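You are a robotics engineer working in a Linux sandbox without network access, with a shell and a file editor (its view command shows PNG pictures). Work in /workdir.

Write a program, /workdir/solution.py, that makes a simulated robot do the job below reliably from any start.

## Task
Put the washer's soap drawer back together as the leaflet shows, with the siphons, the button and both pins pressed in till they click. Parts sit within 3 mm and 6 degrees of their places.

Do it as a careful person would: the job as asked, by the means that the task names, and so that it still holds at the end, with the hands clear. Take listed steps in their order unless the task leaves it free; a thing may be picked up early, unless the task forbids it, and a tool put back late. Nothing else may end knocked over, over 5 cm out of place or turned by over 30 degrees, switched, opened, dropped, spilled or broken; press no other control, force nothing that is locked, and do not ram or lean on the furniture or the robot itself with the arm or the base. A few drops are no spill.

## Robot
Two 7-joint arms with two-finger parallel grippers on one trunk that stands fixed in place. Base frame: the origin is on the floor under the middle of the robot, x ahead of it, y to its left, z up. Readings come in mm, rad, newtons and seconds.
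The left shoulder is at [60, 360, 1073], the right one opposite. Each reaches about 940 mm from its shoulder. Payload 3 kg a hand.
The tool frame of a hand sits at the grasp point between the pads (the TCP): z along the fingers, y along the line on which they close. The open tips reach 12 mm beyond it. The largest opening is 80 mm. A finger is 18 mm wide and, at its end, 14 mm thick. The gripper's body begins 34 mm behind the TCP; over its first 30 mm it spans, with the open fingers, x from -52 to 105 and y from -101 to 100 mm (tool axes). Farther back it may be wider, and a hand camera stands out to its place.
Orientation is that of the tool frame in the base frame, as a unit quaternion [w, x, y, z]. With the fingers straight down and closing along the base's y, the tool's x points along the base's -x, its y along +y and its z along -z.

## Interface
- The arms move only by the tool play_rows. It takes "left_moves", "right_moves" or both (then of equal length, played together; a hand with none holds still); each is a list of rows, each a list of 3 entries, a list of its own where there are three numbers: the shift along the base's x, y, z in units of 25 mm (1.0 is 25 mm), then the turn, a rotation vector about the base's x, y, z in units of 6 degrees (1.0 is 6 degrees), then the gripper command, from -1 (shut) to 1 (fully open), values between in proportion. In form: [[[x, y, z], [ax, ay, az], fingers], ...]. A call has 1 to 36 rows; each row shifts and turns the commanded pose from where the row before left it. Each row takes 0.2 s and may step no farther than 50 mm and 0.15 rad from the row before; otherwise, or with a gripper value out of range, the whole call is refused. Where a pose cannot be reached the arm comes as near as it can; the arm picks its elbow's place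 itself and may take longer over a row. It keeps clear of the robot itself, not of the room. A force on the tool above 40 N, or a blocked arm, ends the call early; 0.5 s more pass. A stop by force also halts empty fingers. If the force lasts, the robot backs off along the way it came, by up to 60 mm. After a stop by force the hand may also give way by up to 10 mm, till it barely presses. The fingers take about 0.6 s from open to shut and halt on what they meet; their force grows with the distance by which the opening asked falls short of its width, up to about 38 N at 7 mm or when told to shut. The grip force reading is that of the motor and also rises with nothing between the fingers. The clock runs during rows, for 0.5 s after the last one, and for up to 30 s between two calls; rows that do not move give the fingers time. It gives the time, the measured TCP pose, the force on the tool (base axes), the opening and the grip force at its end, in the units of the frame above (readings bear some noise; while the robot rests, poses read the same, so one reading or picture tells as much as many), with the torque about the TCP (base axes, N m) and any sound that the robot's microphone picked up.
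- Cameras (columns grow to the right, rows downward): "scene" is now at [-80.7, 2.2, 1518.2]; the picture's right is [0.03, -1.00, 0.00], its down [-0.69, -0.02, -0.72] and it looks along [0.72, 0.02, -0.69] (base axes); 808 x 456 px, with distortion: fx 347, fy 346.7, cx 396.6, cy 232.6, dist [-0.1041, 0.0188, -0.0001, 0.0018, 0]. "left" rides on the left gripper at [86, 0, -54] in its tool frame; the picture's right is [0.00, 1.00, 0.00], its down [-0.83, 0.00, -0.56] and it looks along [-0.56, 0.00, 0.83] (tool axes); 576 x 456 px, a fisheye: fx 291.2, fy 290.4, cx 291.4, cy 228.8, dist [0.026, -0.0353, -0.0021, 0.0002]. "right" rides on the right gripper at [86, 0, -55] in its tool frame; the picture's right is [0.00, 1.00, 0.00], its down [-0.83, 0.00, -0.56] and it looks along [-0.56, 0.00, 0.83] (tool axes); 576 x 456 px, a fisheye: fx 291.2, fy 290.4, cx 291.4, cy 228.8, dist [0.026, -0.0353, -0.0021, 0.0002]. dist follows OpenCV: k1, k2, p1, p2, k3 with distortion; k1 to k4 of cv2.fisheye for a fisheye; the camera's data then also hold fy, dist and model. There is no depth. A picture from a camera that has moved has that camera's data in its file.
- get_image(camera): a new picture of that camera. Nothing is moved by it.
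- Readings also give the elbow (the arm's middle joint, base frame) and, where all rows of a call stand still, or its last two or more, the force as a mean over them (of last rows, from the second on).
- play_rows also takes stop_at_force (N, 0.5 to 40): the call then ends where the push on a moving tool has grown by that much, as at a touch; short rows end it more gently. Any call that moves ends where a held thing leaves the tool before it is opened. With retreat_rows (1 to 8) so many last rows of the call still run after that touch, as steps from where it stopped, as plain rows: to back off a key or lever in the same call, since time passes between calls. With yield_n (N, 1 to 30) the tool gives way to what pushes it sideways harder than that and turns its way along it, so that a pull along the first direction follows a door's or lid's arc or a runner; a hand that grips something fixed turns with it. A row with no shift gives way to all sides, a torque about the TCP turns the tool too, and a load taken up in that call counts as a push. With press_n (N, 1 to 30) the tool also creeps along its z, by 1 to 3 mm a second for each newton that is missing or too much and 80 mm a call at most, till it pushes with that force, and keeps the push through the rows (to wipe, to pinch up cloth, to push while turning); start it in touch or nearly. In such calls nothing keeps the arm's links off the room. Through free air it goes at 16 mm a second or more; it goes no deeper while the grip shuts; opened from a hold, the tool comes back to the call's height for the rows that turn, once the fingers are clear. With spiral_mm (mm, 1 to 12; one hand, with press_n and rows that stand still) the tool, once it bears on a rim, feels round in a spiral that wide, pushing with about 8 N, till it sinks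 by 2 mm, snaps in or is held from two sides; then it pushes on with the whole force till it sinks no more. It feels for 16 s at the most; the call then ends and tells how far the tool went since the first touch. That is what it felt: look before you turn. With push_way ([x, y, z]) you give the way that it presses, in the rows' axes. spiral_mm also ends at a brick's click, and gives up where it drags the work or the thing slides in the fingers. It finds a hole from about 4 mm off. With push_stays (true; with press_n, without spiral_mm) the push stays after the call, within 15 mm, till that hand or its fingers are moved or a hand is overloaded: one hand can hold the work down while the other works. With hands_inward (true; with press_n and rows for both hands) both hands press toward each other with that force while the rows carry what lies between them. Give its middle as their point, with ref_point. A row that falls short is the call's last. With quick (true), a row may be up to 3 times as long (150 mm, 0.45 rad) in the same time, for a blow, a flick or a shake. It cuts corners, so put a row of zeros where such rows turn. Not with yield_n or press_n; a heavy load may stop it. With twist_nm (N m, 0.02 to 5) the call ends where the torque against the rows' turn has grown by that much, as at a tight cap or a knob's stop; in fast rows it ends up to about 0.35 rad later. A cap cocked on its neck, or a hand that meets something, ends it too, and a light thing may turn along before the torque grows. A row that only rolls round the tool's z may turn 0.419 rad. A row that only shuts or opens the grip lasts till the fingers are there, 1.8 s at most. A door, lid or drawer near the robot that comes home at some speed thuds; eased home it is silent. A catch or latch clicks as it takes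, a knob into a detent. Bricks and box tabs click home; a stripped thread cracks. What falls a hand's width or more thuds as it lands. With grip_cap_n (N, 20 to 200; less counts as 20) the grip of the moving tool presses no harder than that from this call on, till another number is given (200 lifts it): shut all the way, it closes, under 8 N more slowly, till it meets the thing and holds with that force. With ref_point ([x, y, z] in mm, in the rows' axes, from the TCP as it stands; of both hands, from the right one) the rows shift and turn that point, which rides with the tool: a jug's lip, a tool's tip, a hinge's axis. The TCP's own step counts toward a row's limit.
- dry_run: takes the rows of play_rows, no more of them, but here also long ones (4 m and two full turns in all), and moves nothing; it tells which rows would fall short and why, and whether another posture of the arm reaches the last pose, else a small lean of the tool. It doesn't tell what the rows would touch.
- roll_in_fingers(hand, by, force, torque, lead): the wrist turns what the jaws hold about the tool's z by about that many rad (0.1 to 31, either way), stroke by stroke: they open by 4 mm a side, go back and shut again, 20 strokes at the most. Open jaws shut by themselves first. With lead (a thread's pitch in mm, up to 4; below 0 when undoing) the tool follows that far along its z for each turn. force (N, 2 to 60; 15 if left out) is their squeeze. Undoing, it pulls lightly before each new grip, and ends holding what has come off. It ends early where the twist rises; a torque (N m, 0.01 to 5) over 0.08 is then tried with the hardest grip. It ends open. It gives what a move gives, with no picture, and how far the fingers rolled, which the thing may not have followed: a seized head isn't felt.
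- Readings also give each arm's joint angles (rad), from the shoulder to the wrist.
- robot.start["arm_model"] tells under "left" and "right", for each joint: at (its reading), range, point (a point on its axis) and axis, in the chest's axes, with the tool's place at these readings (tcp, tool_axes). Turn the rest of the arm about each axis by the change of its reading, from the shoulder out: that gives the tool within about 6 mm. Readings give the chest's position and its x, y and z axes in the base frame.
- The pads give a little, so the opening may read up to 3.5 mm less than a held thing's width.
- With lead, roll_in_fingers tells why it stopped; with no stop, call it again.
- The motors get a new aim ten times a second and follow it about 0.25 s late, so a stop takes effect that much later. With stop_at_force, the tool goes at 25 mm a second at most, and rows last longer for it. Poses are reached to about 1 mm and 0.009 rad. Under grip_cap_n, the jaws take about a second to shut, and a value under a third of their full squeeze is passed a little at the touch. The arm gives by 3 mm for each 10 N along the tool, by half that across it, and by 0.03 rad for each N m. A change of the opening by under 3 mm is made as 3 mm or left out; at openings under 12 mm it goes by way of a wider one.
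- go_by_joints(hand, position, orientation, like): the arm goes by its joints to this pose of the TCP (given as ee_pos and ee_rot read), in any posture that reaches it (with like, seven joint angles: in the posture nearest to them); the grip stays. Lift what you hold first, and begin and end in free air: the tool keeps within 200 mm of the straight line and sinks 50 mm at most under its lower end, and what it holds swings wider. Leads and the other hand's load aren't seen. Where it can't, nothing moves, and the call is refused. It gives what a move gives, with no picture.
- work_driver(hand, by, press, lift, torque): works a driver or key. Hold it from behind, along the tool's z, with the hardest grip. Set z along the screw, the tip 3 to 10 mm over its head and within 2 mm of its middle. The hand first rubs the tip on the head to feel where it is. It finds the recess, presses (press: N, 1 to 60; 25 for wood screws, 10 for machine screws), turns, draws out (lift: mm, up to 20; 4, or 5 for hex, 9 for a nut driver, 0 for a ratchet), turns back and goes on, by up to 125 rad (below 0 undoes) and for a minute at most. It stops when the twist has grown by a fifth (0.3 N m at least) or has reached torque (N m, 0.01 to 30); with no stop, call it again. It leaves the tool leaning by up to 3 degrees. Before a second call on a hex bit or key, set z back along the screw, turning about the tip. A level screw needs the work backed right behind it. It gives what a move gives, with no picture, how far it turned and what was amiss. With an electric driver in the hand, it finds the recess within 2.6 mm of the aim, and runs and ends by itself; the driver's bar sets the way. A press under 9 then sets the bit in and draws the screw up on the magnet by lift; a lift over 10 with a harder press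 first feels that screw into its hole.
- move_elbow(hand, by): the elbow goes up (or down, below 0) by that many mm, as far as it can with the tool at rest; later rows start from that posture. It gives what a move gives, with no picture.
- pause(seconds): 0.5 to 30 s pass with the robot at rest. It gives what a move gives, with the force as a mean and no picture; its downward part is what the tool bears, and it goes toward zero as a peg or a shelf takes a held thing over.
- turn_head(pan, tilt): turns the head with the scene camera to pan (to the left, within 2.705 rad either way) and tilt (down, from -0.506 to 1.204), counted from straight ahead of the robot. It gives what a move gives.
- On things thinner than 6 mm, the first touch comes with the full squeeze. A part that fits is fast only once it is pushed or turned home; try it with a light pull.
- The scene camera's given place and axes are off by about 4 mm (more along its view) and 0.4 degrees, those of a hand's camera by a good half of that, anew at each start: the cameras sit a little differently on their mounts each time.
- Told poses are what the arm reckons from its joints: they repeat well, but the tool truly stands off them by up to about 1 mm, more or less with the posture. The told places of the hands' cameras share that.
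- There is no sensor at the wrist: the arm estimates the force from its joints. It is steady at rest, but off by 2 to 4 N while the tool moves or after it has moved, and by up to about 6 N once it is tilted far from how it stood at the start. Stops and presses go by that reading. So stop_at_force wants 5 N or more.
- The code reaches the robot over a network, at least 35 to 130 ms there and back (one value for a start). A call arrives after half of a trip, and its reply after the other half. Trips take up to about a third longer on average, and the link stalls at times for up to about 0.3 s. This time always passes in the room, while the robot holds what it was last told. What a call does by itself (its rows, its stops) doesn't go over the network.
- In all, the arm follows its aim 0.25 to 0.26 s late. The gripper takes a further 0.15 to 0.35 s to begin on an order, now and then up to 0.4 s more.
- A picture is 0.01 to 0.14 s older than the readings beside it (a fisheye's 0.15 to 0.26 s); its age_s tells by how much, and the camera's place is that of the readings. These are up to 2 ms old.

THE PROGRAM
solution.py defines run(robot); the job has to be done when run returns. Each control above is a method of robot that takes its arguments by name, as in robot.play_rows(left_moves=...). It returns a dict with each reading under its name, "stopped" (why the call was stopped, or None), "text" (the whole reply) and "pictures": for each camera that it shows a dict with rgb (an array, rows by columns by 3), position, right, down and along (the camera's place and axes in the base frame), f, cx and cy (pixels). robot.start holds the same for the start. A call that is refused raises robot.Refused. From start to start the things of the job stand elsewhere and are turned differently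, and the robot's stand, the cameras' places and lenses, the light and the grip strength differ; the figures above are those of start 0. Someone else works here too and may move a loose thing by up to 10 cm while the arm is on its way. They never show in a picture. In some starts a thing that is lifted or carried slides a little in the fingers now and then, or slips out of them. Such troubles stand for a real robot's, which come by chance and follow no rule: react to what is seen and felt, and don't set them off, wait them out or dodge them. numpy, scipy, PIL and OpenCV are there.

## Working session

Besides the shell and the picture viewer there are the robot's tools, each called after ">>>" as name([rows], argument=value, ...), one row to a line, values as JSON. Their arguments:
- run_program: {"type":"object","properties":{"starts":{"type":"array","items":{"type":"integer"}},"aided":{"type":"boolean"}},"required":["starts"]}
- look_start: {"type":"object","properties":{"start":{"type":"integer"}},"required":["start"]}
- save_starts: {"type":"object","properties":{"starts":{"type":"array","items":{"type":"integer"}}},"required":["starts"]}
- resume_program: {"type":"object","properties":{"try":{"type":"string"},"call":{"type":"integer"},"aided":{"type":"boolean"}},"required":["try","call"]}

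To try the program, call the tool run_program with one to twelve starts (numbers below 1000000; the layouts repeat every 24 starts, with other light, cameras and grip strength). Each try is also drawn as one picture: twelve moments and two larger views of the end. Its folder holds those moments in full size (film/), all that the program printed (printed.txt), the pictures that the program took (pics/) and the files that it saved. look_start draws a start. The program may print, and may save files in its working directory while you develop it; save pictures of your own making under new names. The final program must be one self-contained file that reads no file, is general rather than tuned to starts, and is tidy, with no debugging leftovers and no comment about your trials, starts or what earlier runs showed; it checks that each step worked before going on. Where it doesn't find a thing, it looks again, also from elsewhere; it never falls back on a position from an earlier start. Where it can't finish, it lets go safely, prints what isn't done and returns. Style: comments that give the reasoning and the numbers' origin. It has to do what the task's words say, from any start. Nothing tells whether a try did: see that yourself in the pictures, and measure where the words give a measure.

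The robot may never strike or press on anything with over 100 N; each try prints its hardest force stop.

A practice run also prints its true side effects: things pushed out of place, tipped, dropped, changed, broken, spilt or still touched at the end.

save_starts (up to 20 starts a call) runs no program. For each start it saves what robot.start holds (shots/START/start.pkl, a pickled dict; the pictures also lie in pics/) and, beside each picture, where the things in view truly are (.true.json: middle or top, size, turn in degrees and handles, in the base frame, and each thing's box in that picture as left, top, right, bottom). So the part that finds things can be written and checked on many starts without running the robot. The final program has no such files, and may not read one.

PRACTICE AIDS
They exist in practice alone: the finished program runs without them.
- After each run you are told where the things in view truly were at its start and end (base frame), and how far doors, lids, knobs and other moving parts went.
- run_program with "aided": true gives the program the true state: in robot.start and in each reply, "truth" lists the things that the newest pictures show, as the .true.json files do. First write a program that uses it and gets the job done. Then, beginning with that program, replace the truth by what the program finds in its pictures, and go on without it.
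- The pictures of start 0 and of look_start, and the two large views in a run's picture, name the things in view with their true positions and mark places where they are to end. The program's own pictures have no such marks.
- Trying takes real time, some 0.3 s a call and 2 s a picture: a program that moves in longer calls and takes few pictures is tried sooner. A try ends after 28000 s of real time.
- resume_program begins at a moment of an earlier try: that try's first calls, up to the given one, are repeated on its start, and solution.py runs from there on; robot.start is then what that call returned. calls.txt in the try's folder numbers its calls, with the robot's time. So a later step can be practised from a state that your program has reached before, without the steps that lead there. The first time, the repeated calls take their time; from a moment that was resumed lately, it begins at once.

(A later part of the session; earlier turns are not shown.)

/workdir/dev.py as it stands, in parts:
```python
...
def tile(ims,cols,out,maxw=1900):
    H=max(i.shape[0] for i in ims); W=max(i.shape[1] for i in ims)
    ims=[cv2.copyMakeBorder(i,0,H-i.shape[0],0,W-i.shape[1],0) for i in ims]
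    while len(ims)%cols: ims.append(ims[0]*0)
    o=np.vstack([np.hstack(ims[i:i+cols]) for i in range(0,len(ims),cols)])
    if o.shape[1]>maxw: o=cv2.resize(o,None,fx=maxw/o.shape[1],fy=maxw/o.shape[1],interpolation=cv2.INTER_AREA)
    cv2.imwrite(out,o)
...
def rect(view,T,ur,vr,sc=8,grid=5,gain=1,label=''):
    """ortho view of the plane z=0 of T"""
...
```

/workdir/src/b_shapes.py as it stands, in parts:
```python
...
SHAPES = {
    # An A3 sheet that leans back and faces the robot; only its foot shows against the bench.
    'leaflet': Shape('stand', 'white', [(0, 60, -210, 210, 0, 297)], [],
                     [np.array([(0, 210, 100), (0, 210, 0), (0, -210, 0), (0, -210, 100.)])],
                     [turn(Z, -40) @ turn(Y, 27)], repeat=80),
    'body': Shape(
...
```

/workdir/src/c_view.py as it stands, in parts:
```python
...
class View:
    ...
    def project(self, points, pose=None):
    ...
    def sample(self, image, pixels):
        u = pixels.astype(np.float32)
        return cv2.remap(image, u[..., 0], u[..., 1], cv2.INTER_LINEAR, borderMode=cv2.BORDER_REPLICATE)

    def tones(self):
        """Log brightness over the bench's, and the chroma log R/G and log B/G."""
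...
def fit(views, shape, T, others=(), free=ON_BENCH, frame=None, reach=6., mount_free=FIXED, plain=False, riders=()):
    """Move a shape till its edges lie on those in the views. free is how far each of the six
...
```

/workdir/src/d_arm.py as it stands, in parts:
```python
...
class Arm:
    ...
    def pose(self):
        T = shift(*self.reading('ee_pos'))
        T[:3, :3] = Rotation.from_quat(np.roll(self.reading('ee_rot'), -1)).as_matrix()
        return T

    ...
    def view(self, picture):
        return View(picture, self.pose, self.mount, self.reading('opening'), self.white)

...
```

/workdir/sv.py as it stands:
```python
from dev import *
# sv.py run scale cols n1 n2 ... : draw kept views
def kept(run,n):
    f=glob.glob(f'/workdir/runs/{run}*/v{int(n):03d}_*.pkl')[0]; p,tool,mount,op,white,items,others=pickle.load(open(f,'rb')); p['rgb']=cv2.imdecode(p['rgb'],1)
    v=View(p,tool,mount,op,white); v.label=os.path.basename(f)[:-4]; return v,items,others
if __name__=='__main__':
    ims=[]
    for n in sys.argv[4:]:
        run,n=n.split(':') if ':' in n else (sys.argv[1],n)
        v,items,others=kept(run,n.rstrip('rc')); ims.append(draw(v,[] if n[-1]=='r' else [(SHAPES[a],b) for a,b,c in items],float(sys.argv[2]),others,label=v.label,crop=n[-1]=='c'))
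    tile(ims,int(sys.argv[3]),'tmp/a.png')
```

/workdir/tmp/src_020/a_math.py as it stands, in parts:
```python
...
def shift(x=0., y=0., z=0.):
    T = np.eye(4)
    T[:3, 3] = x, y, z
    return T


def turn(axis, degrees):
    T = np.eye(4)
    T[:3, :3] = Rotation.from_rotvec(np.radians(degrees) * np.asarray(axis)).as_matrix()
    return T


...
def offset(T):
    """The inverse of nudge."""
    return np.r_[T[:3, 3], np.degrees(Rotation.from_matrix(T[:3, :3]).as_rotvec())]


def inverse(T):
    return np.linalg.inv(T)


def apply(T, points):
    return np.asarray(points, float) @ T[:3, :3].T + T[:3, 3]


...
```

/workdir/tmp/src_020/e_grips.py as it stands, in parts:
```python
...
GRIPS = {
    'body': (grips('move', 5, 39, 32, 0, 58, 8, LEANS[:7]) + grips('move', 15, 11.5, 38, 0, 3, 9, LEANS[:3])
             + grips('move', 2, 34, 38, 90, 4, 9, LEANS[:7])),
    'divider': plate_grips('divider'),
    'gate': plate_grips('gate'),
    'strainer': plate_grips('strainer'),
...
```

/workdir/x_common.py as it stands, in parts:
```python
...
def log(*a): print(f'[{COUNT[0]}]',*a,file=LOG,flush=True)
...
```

View /workdir/tmp/a.png

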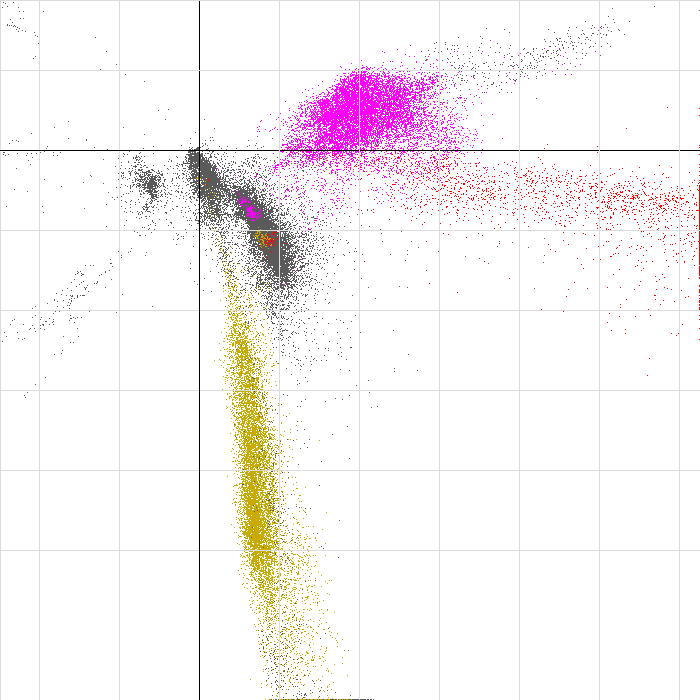

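```bash
cd /workdir; cat > t26.py <<'E'
from sv import *
import re
for run in sys.argv[1:]:
    cur=None; out=''
    for l in open(glob.glob(f'runs/{run}*/log.txt')[0]):
        m=re.match(r'\[(\d+)\] load (.*) v(\d+) .* ([\d.]+)$',l.strip())
        if not m or SHAPES[m.group(2)].kind!='peg': continue
        n=m.group(2); g=GRIPS[n][0]
        if abs(float(m.group(4))-g.width)>3.2 or ('siphon' in n and float(m.group(4))<19.5): continue
        v,items,o=kept(run,m.group(3)); T=v.tool@inverse(g.pose); fr=v.tool@shift(z=6.5)
        b=fit([v],SHAPES[n],T,free=(0,0,3,0,0,0),frame=fr,reach=4,plain=True)
        R=[fit([v],SHAPES[n],fr@turn(Y,p)@inverse(fr)@b.pose,free=(0,0,1,0,4,0),frame=fr,reach=1.5,plain=True) for p in(-7,0,7)]
        if n!=cur: out+=f'\n{run[4:]} {n}:'; cur=n
        out+=' |'+' '.join(f"{offset(inverse(fr)@r.pose@inverse(T)@fr)[4]:.0f}({r.share*100:.0f})" for r in R)
    print(out[1:])
E
python t26.py 021_start31 021_start27 021_start29 021_start24 | cut -c1-250
```

```text
start31 bleach siphon: |-7(82) 0(91) 0(90) |-0(95) 0(97) 0(96)
start31 softener siphon: |-1(53) -1(54) -1(53) |-1(62) -1(65) 5(36)
start31 button: |0(90) 1(88) 1(86) |0(90) 1(90) 1(91)
start31 first pin: |-1(71) 1(81) 8(70) |-6(73) 0(93) 1(88)
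start31 second pin: |-5(89) 0(91) 7(82) |-7(86) 0(83) 5(83) |-6(83) 0(86) 1(83) |-5(70) 2(90) 3(88) |-8(83) 1(74) 3(80) |-7(84) 2(86) 2(88) |-4(59) 2(70) 8(81) |-4(69) 7(86) 8(81)
start27 bleach siphon: |-6(83) -0(80) -0(80) |-1(88) -1(90) -0(90)
start27 softener siphon: |-8(59) -1(62) -1(62) |-1(82) -1(82) 4(60)
start27 button: |-0(100) 0(98) 1(98) |-1(98) 0(95) 1(98)
start27 first pin: |-8(81) 0(82) 4(71) |-7(57) -0(60) 4(61)
start27 second pin: |-5(69) 0(76) 2(74) |-1(84) -0(80) 1(78)
start29 bleach siphon: |-7(85) 0(81) 0(82) |-4(77) 0(89) 0(88)
start29 softener siphon: |-10(48) -0(56) -0(55) |-5(51) -0(66) 3(49)
start29 button: |-1(92) -0(90) 0(95) |-0(90) 0(90) 1(90)
start29 first pin: |-5(82) 2(87) 3(85) |-1(86) -0(89) 2(79)
start29 second pin: |-4(88) 1(92) 2(90) |-5(85) 1(95) 1(95)
start24 bleach siphon: |-0(83) -0(82) -0(83) |-1(95) -1(94) 3(78)
start24 softener siphon: |-6(45) -1(57) -1(55) |-1(73) -1(75) 3(59)
start24 button: |-0(86) 1(86) 2(82) |0(89) 1(89) 2(87)
start24 first pin: |-5(68) -0(79) 4(63) |-6(86) 0(98) 1(98)
start24 second pin: |-5(47) 1(52) 6(53) |-4(81) -0(82) 3(78)
```

```bash
cd /workdir; cat > t27.py <<'E'
from sv import *
import re
def tip_miss(view,T):
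    s=np.arange(12,-9,-.2)
    rows=[view.sample(view.rgb,view.project(apply(T,np.c_[0*s,0*s,s])+y*view.tool[:3,1])[None])[0] for y in (0,-5.5,5.5)]
    other=np.minimum(*(np.linalg.norm(rows[0]-r,axis=1) for r in rows[1:]))
    other=np.linalg.norm(rows[0]-(rows[1]+rows[2])/2,axis=1)
    own=np.linalg.norm(rows[0]-np.median(rows[0][:25],0),axis=1)
    p=(other-own)/(other+own+6)
    c=np.cumsum(np.where(p<0,2*p,p)); return s[c.argmax()],p[:c.argmax()].mean()
for run in sys.argv[1:]:
    cur=None; out=''
    for l in open(glob.glob(f'runs/{run}*/log.txt')[0]):
        m=re.match(r'\[(\d+)\] load (.*) v(\d+) .* ([\d.]+)$',l.strip())
        if not m or 'pin' not in m.group(2): continue
        n=m.group(2); g=GRIPS[n][0]
        if abs(float(m.group(4))-g.width)>3.2: continue
        v,items,o=kept(run,m.group(3)); T=v.tool@inverse(g.pose); fr=v.tool@shift(z=6.5)
        b=fit([v],SHAPES[n],T,free=(0,0,3,0,0,0),frame=fr,reach=4,plain=True)
        if n!=cur: out+=f'\n{run[4:]} {n}:'; cur=n
        t,q=tip_miss(v,b.pose)
        out+=f" | z{offset(inverse(fr)@b.pose@inverse(T)@fr)[2]:.1f} tip {t:.1f} q{q:.1f}"
    print(out[1:])
E
python t27.py 021_start31 021_start27 021_start29 021_start24 020_start8 020_start20 020_start3 020_start10| cut -c1-250
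```

```text
start31 first pin: | z-0.3 tip -3.0 q0.9 | z-0.1 tip -1.6 q0.8
start31 second pin: | z-0.4 tip 0.8 q0.6 | z-0.8 tip -0.6 q0.7 | z-0.8 tip -0.8 q0.6 | z-0.4 tip -0.2 q0.5 | z-0.8 tip -2.0 q0.6 | z-0.8 tip -1.4 q0.6 | z0.1 tip -2.4 q0.6 | z-0.5 tip -4.4 q0.7
start27 first pin: | z1.0 tip -1.0 q0.7 | z1.1 tip -1.2 q0.5
start27 second pin: | z-2.4 tip 1.8 q0.6 | z-2.4 tip -1.0 q0.6
start29 first pin: | z-0.1 tip -2.0 q0.8 | z-0.1 tip -8.8 q0.6
start29 second pin: | z1.7 tip -0.8 q0.7 | z1.8 tip -1.8 q0.8
start24 first pin: | z-1.8 tip -2.0 q0.8 | z-1.8 tip -1.6 q0.8
start24 second pin: | z-1.6 tip -1.0 q0.8 | z-1.6 tip -1.0 q0.7
start8 first pin: | z-0.4 tip -1.6 q0.8 | z-0.5 tip -1.8 q0.8 | z2.2 tip -8.8 q0.7 | z2.2 tip -8.8 q0.9 | z2.1 tip -8.8 q0.9 | z2.0 tip -8.8 q0.9 | z2.1 tip -8.8 q0.9
start20 first pin: | z-0.7 tip -1.6 q0.8 | z-0.7 tip -8.8 q0.6 | z1.7 tip 0.6 q0.9
start3 first pin: | z-0.2 tip -1.2 q0.7 | z-0.3 tip -1.4 q0.7 | z-0.3 tip -1.2 q0.8 | z-0.3 tip -1.2 q0.7 | z3.7 tip -8.8 q0.7 | z3.8 tip -8.8 q0.8 | z4.3 tip -8.8 q0.7 | z3.3 tip -8.8 q0.7 | z3.1 tip -8.8 q0.7 | z1.4 tip -8.8 q0.6 | z1.4 tip -8.8 q0
start10 first pin: | z1.3 tip -1.6 q0.7 | z1.3 tip -1.6 q0.8
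```

```bash
cd /workdir; tail -8 runs/012_start11/log.txt | cut -c1-160; grep -n -B6 -A3 "held thing" runs/013_start35/log.txt runs/019_start11/log.txt | cut -c1-200 | sed 's/^runs.0//'; python - <<'E'
import cv2,glob
ims=[]
for r in ('012_start11','013_start35'):
    im=cv2.imread(f'/workdir/runs/{r}/film.png'); ims.append(im[600:])
cv2.imwrite('/workdir/tmp/a.png',cv2.vconcat(ims))
E
```

```text
           ~~~~~~~~~^^^^^^^^^^^^^^^^^^^^^^
  File "solution.py", line 1197, in seat
    self.travel(arm, aim(self.at['body'], max(low, 82 - place[2, 3])))
    ~~~~~~~~~~~^^^^^^^^^^^^^^^^^^^^^^^^^^^^^^^^^^^^^^^^^^^^^^^^^^^^^^^
  File "solution.py", line 1036, in travel
    raise Trouble(f'the {arm.name} hand did not get to its place ({reply["stopped"]})')
<run_path>.Trouble: the left hand did not get to its place (stopped in row 12 (left hand): the held thing left the tool; the commanded pose is now the measured 

13_start35/log.txt-21-[48] down [-0.4  0.8  3.  -0.1 -0.1  0.4] F [-0.4  1.3  1.7] 42.8
13_start35/log.txt-22-[49] down [ 0.2  0.3  1.9 -0.3 -0.1 -0.2] F [0.2 1.8 6.5] 42.8
13_start35/log.txt-23-[52] SEATED divider v011 0.54/111 [-0.1 -3.4 -3.3 -0.7  0.   0.2]
13_start35/log.txt-24-[52] == checkpoint gate
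13_start35/log.txt-25-[54] locate gate v012 1.00/87 [-1.5 -0.4 -0.7  0.1  0.5  0.2]
13_start35/log.txt-26-[57] grasp gate 31.2 32.0
13_start35/log.txt:27:[59]    >> stopped in row 8 (left hand): the held thing left the tool; the commanded pose is now the measured one
13_start35/log.txt-28-[59] travel left 872 14.0 3.2
13_start35/log.txt-29-[59] solution.py", line 1232, in install
13_start35/log.txt-30-    return self.seat(way.taker or way.arm)
13_start35/log.txt-31-           ~~~~~~~~~^^^^^^^^^^^^^^^^^^^^^^
13_start35/log.txt-32-  File "solution.py", line 1197, in seat
13_start35/log.txt-33-    self.travel(arm, aim(self.at['body'], max(low, 82 - place[2, 3])))
13_start35/log.txt-34-    ~~~~~~~~~~~^^^^^^^^^^^^^^^^^^^^^^^^^^^^^^^^^^^^^^^^^^^^^^^^^^^^^^^
13_start35/log.txt-35-  File "solution.py", line 1036, in travel
13_start35/log.txt-36-    raise Trouble(f'the {arm.name} hand did not get to its place ({reply["stopped"]})')
13_start35/log.txt:37:<run_path>.Trouble: the left hand did not get to its place (stopped in row 8 (left hand): the held thing left the tool; the commanded pose is now the measured one)
13_start35/log.txt-38-
--
19_start11/log.txt-123-[235]    >> stopped in row 5 (left hand): felt
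19_start11/log.txt-124-[235] down [-0.6 -0.   0.9 -0.1 -0.   0.2] F [ 0.1 -0.4  0.2] 11.1
19_start11/log.txt-125-[238] SEATED cover v064 0.91/365 [-0.4  0.6  0.9 -0.  -0.3 -0.2] true [array([ 2.7, 38.1, 64. ])]
19_start11/log.txt-126-[238] == checkpoint button
19_start11/log.txt-127-[241] locate button v065 0.94/64 [ 0.  -0.8 -0.2  0.4 -0.   0. ]
19_start11/log.txt-128-[245] grasp button 6.5 8.0
19_start11/log.txt:129:[247]    >> stopped in row 5 (right hand): the held thing left the tool; the commanded pose is now the measured one
19_start11/log.txt-130-[247] tion.py", line 656, in move
19_start11/log.txt-131-    return self.play(poses + [here] * rest, **options)
19_start11/log.txt-132-           ~~~~~~~~~^^^^^^^^^^^^^^^^^^^^^^^^^^^^^^^^^^
```

View /workdir/tmp/a.png

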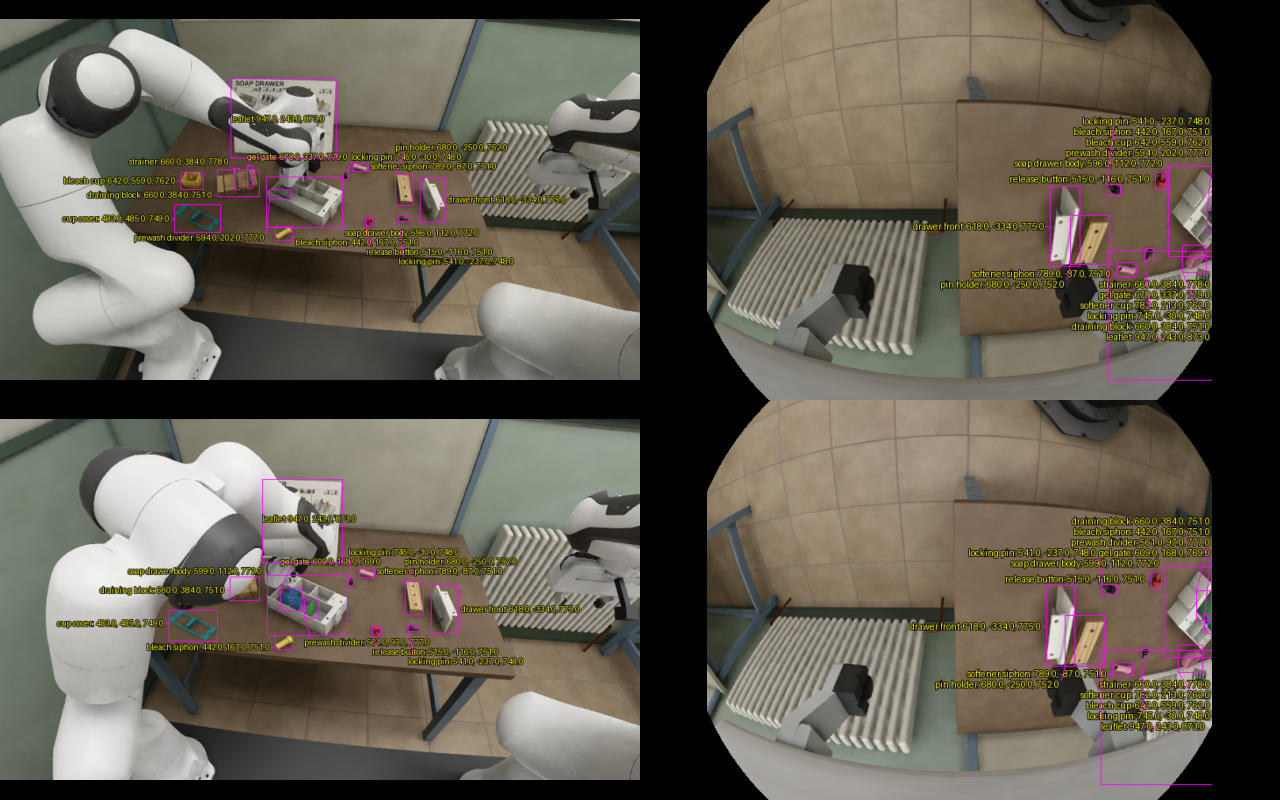

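```bash
cd /workdir
cat > t28.py <<'E'
from sv import *
ims=[]
# plates seen from both sides
def plate_view(run,n,name,lab):
    v,items,o=kept(run,n); T=[b for a,b,c in items][0]
    side=np.sign((v.eye-T[:3,3])@T[:3,0])
    P=T@shift(1.5*side)@np.array([[0,0,side,0],[side,0,0,0],[0,1,0,0],[0,0,0,1.]])
    return rect(v,P,(-42,42),(-3,70),3.5,0,'auto',f'{lab} {side:+.0f}')
import re
seen=set()
for run in sorted(glob.glob('runs/02[01]*')):
    for l in open(run+'/log.txt'):
        m=re.match(r'\[\d+\] locate (divider|gate|strainer) v(\d+)',l)
        if m:
            v,items,o=kept(run[5:],m.group(2)); T=items[0][1]; side=np.sign((v.eye-T[:3,3])@T[:3,0])
            if (m.group(1),side) not in seen: seen.add((m.group(1),side)); ims.append(plate_view(run[5:],m.group(2),m.group(1),m.group(1)))
v,items,o=kept('021_start8',29); T=items[0][1]
ims.append(rect(v,T@shift(z=44),(-36,36),(-30,30),4,5,'auto','cup rim'))
v,items,o=kept('020_start8',21); T=items[0][1]
ims.append(rect(v,T@shift(z=53),(-35,-15),(-70,-50),12,5,'auto','rib')); ims.append(rect(v,T@shift(z=53),(25,45),(-70,-50),12,5,'auto','rib'))
tile(ims,5,'tmp/a.png'); print(seen)
# tones of strainer vs body
for run,n in (('020_start8',19),('020_start3',21),('020_start10',21),('020_start20',18)):
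    v,items,o=kept(run,n); T=items[0][2]; l,a,b=v.tones()
    def tone(P):
        px=v.project(apply(T,P))[None]; return np.array([np.median(v.sample(m,px)) for m in (l,a,b)])
    s=np.sign((v.eye-T[:3,3])@T[:3,0]); g=lambda x,y,z:np.array(list(itertools.product(x,y,z)))
    print(run,'tab',tone(g([1.5*s],range(-8,9,2),range(54,62,2))),'bar',tone(g([1.5*s],range(-25,26,5),[46,47])),'floor',tone(g(np.arange(10,30,4)*s,range(-25,26,5),[0])),'wall',tone(g(np.arange(10,40,4)*s,[37],range(5,40,5))),tone(g(np.arange(10,40,4)*s,[-37],range(5,40,5))))
E
python t28.py
```

```text
{('gate', np.float64(1.0)), ('divider', np.float64(1.0)), ('gate', np.float64(-1.0)), ('divider', np.float64(-1.0)), ('strainer', np.float64(-1.0)), ('strainer', np.float64(1.0))}
020_start8 tab [-0.1  -0.02 -0.01] bar [-0.12 -0.02 -0.01] floor [ 0.3   0.01 -0.06] wall [ 0.33  0.01 -0.07] [-0.06  0.01 -0.09]
020_start3 tab [-0.21 -0.04  0.  ] bar [-0.25 -0.04  0.  ] floor [ 0.16  0.01 -0.06] wall [ 0.16 -0.   -0.06] [-0.18 -0.   -0.09]
020_start10 tab [-0.88 -0.06 -0.13] bar [-0.9  -0.06 -0.12] floor [-0.59 -0.01 -0.22] wall [-0.36  0.04 -0.15] [-0.61  0.01 -0.21]
020_start20 tab [-0.91 -0.03 -0.04] bar [-1.11 -0.05 -0.05] floor [-0.35  0.   -0.04] wall [-0.49  0.01 -0.08] [-0.73 -0.01 -0.08]
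```

View /workdir/tmp/a.png

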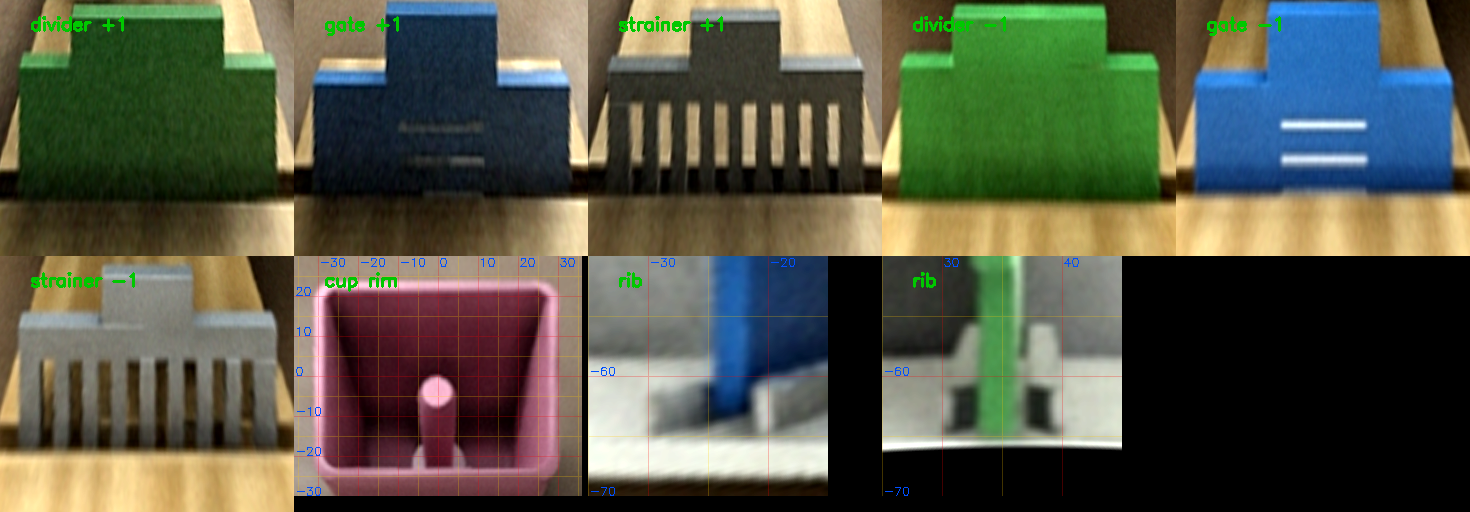

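```bash
cd /workdir; ls; wc -l src/*.py; cat mk.sh
```

```text
all13.sh
all17.sh
base.py
crop.py
dev.py
ex1.py
ex2.py
ex3.py
ex4.py
kin_test.py
log.txt
mk.sh
pics
rect.py
runs
shots
solution.py
src
start0
sv
sv.py
t1.py
t10.py
t11.py
t12.py
t13.py
t14.py
t15.py
t16.py
t17.py
t18.py
t19.py
t2.py
t20.py
t21.py
t22.py
t23.py
t24.py
t25.py
t26.py
t27.py
t28.py
t3.py
t4.py
t5.py
t6.py
t7.py
t8.py
t9.py
tmp
truths.py
vw.py
x5.py
x6.py
x7.py
x8.py
x_common.py
   65 src/a_math.py
  134 src/b_shapes.py
  334 src/c_view.py
  176 src/d_arm.py
  140 src/e_grips.py
  187 src/f_plan.py
  318 src/g_job.py
 1354 total
#!/bin/bash
cat src/*.py x_common.py "$@" > solution.py
```

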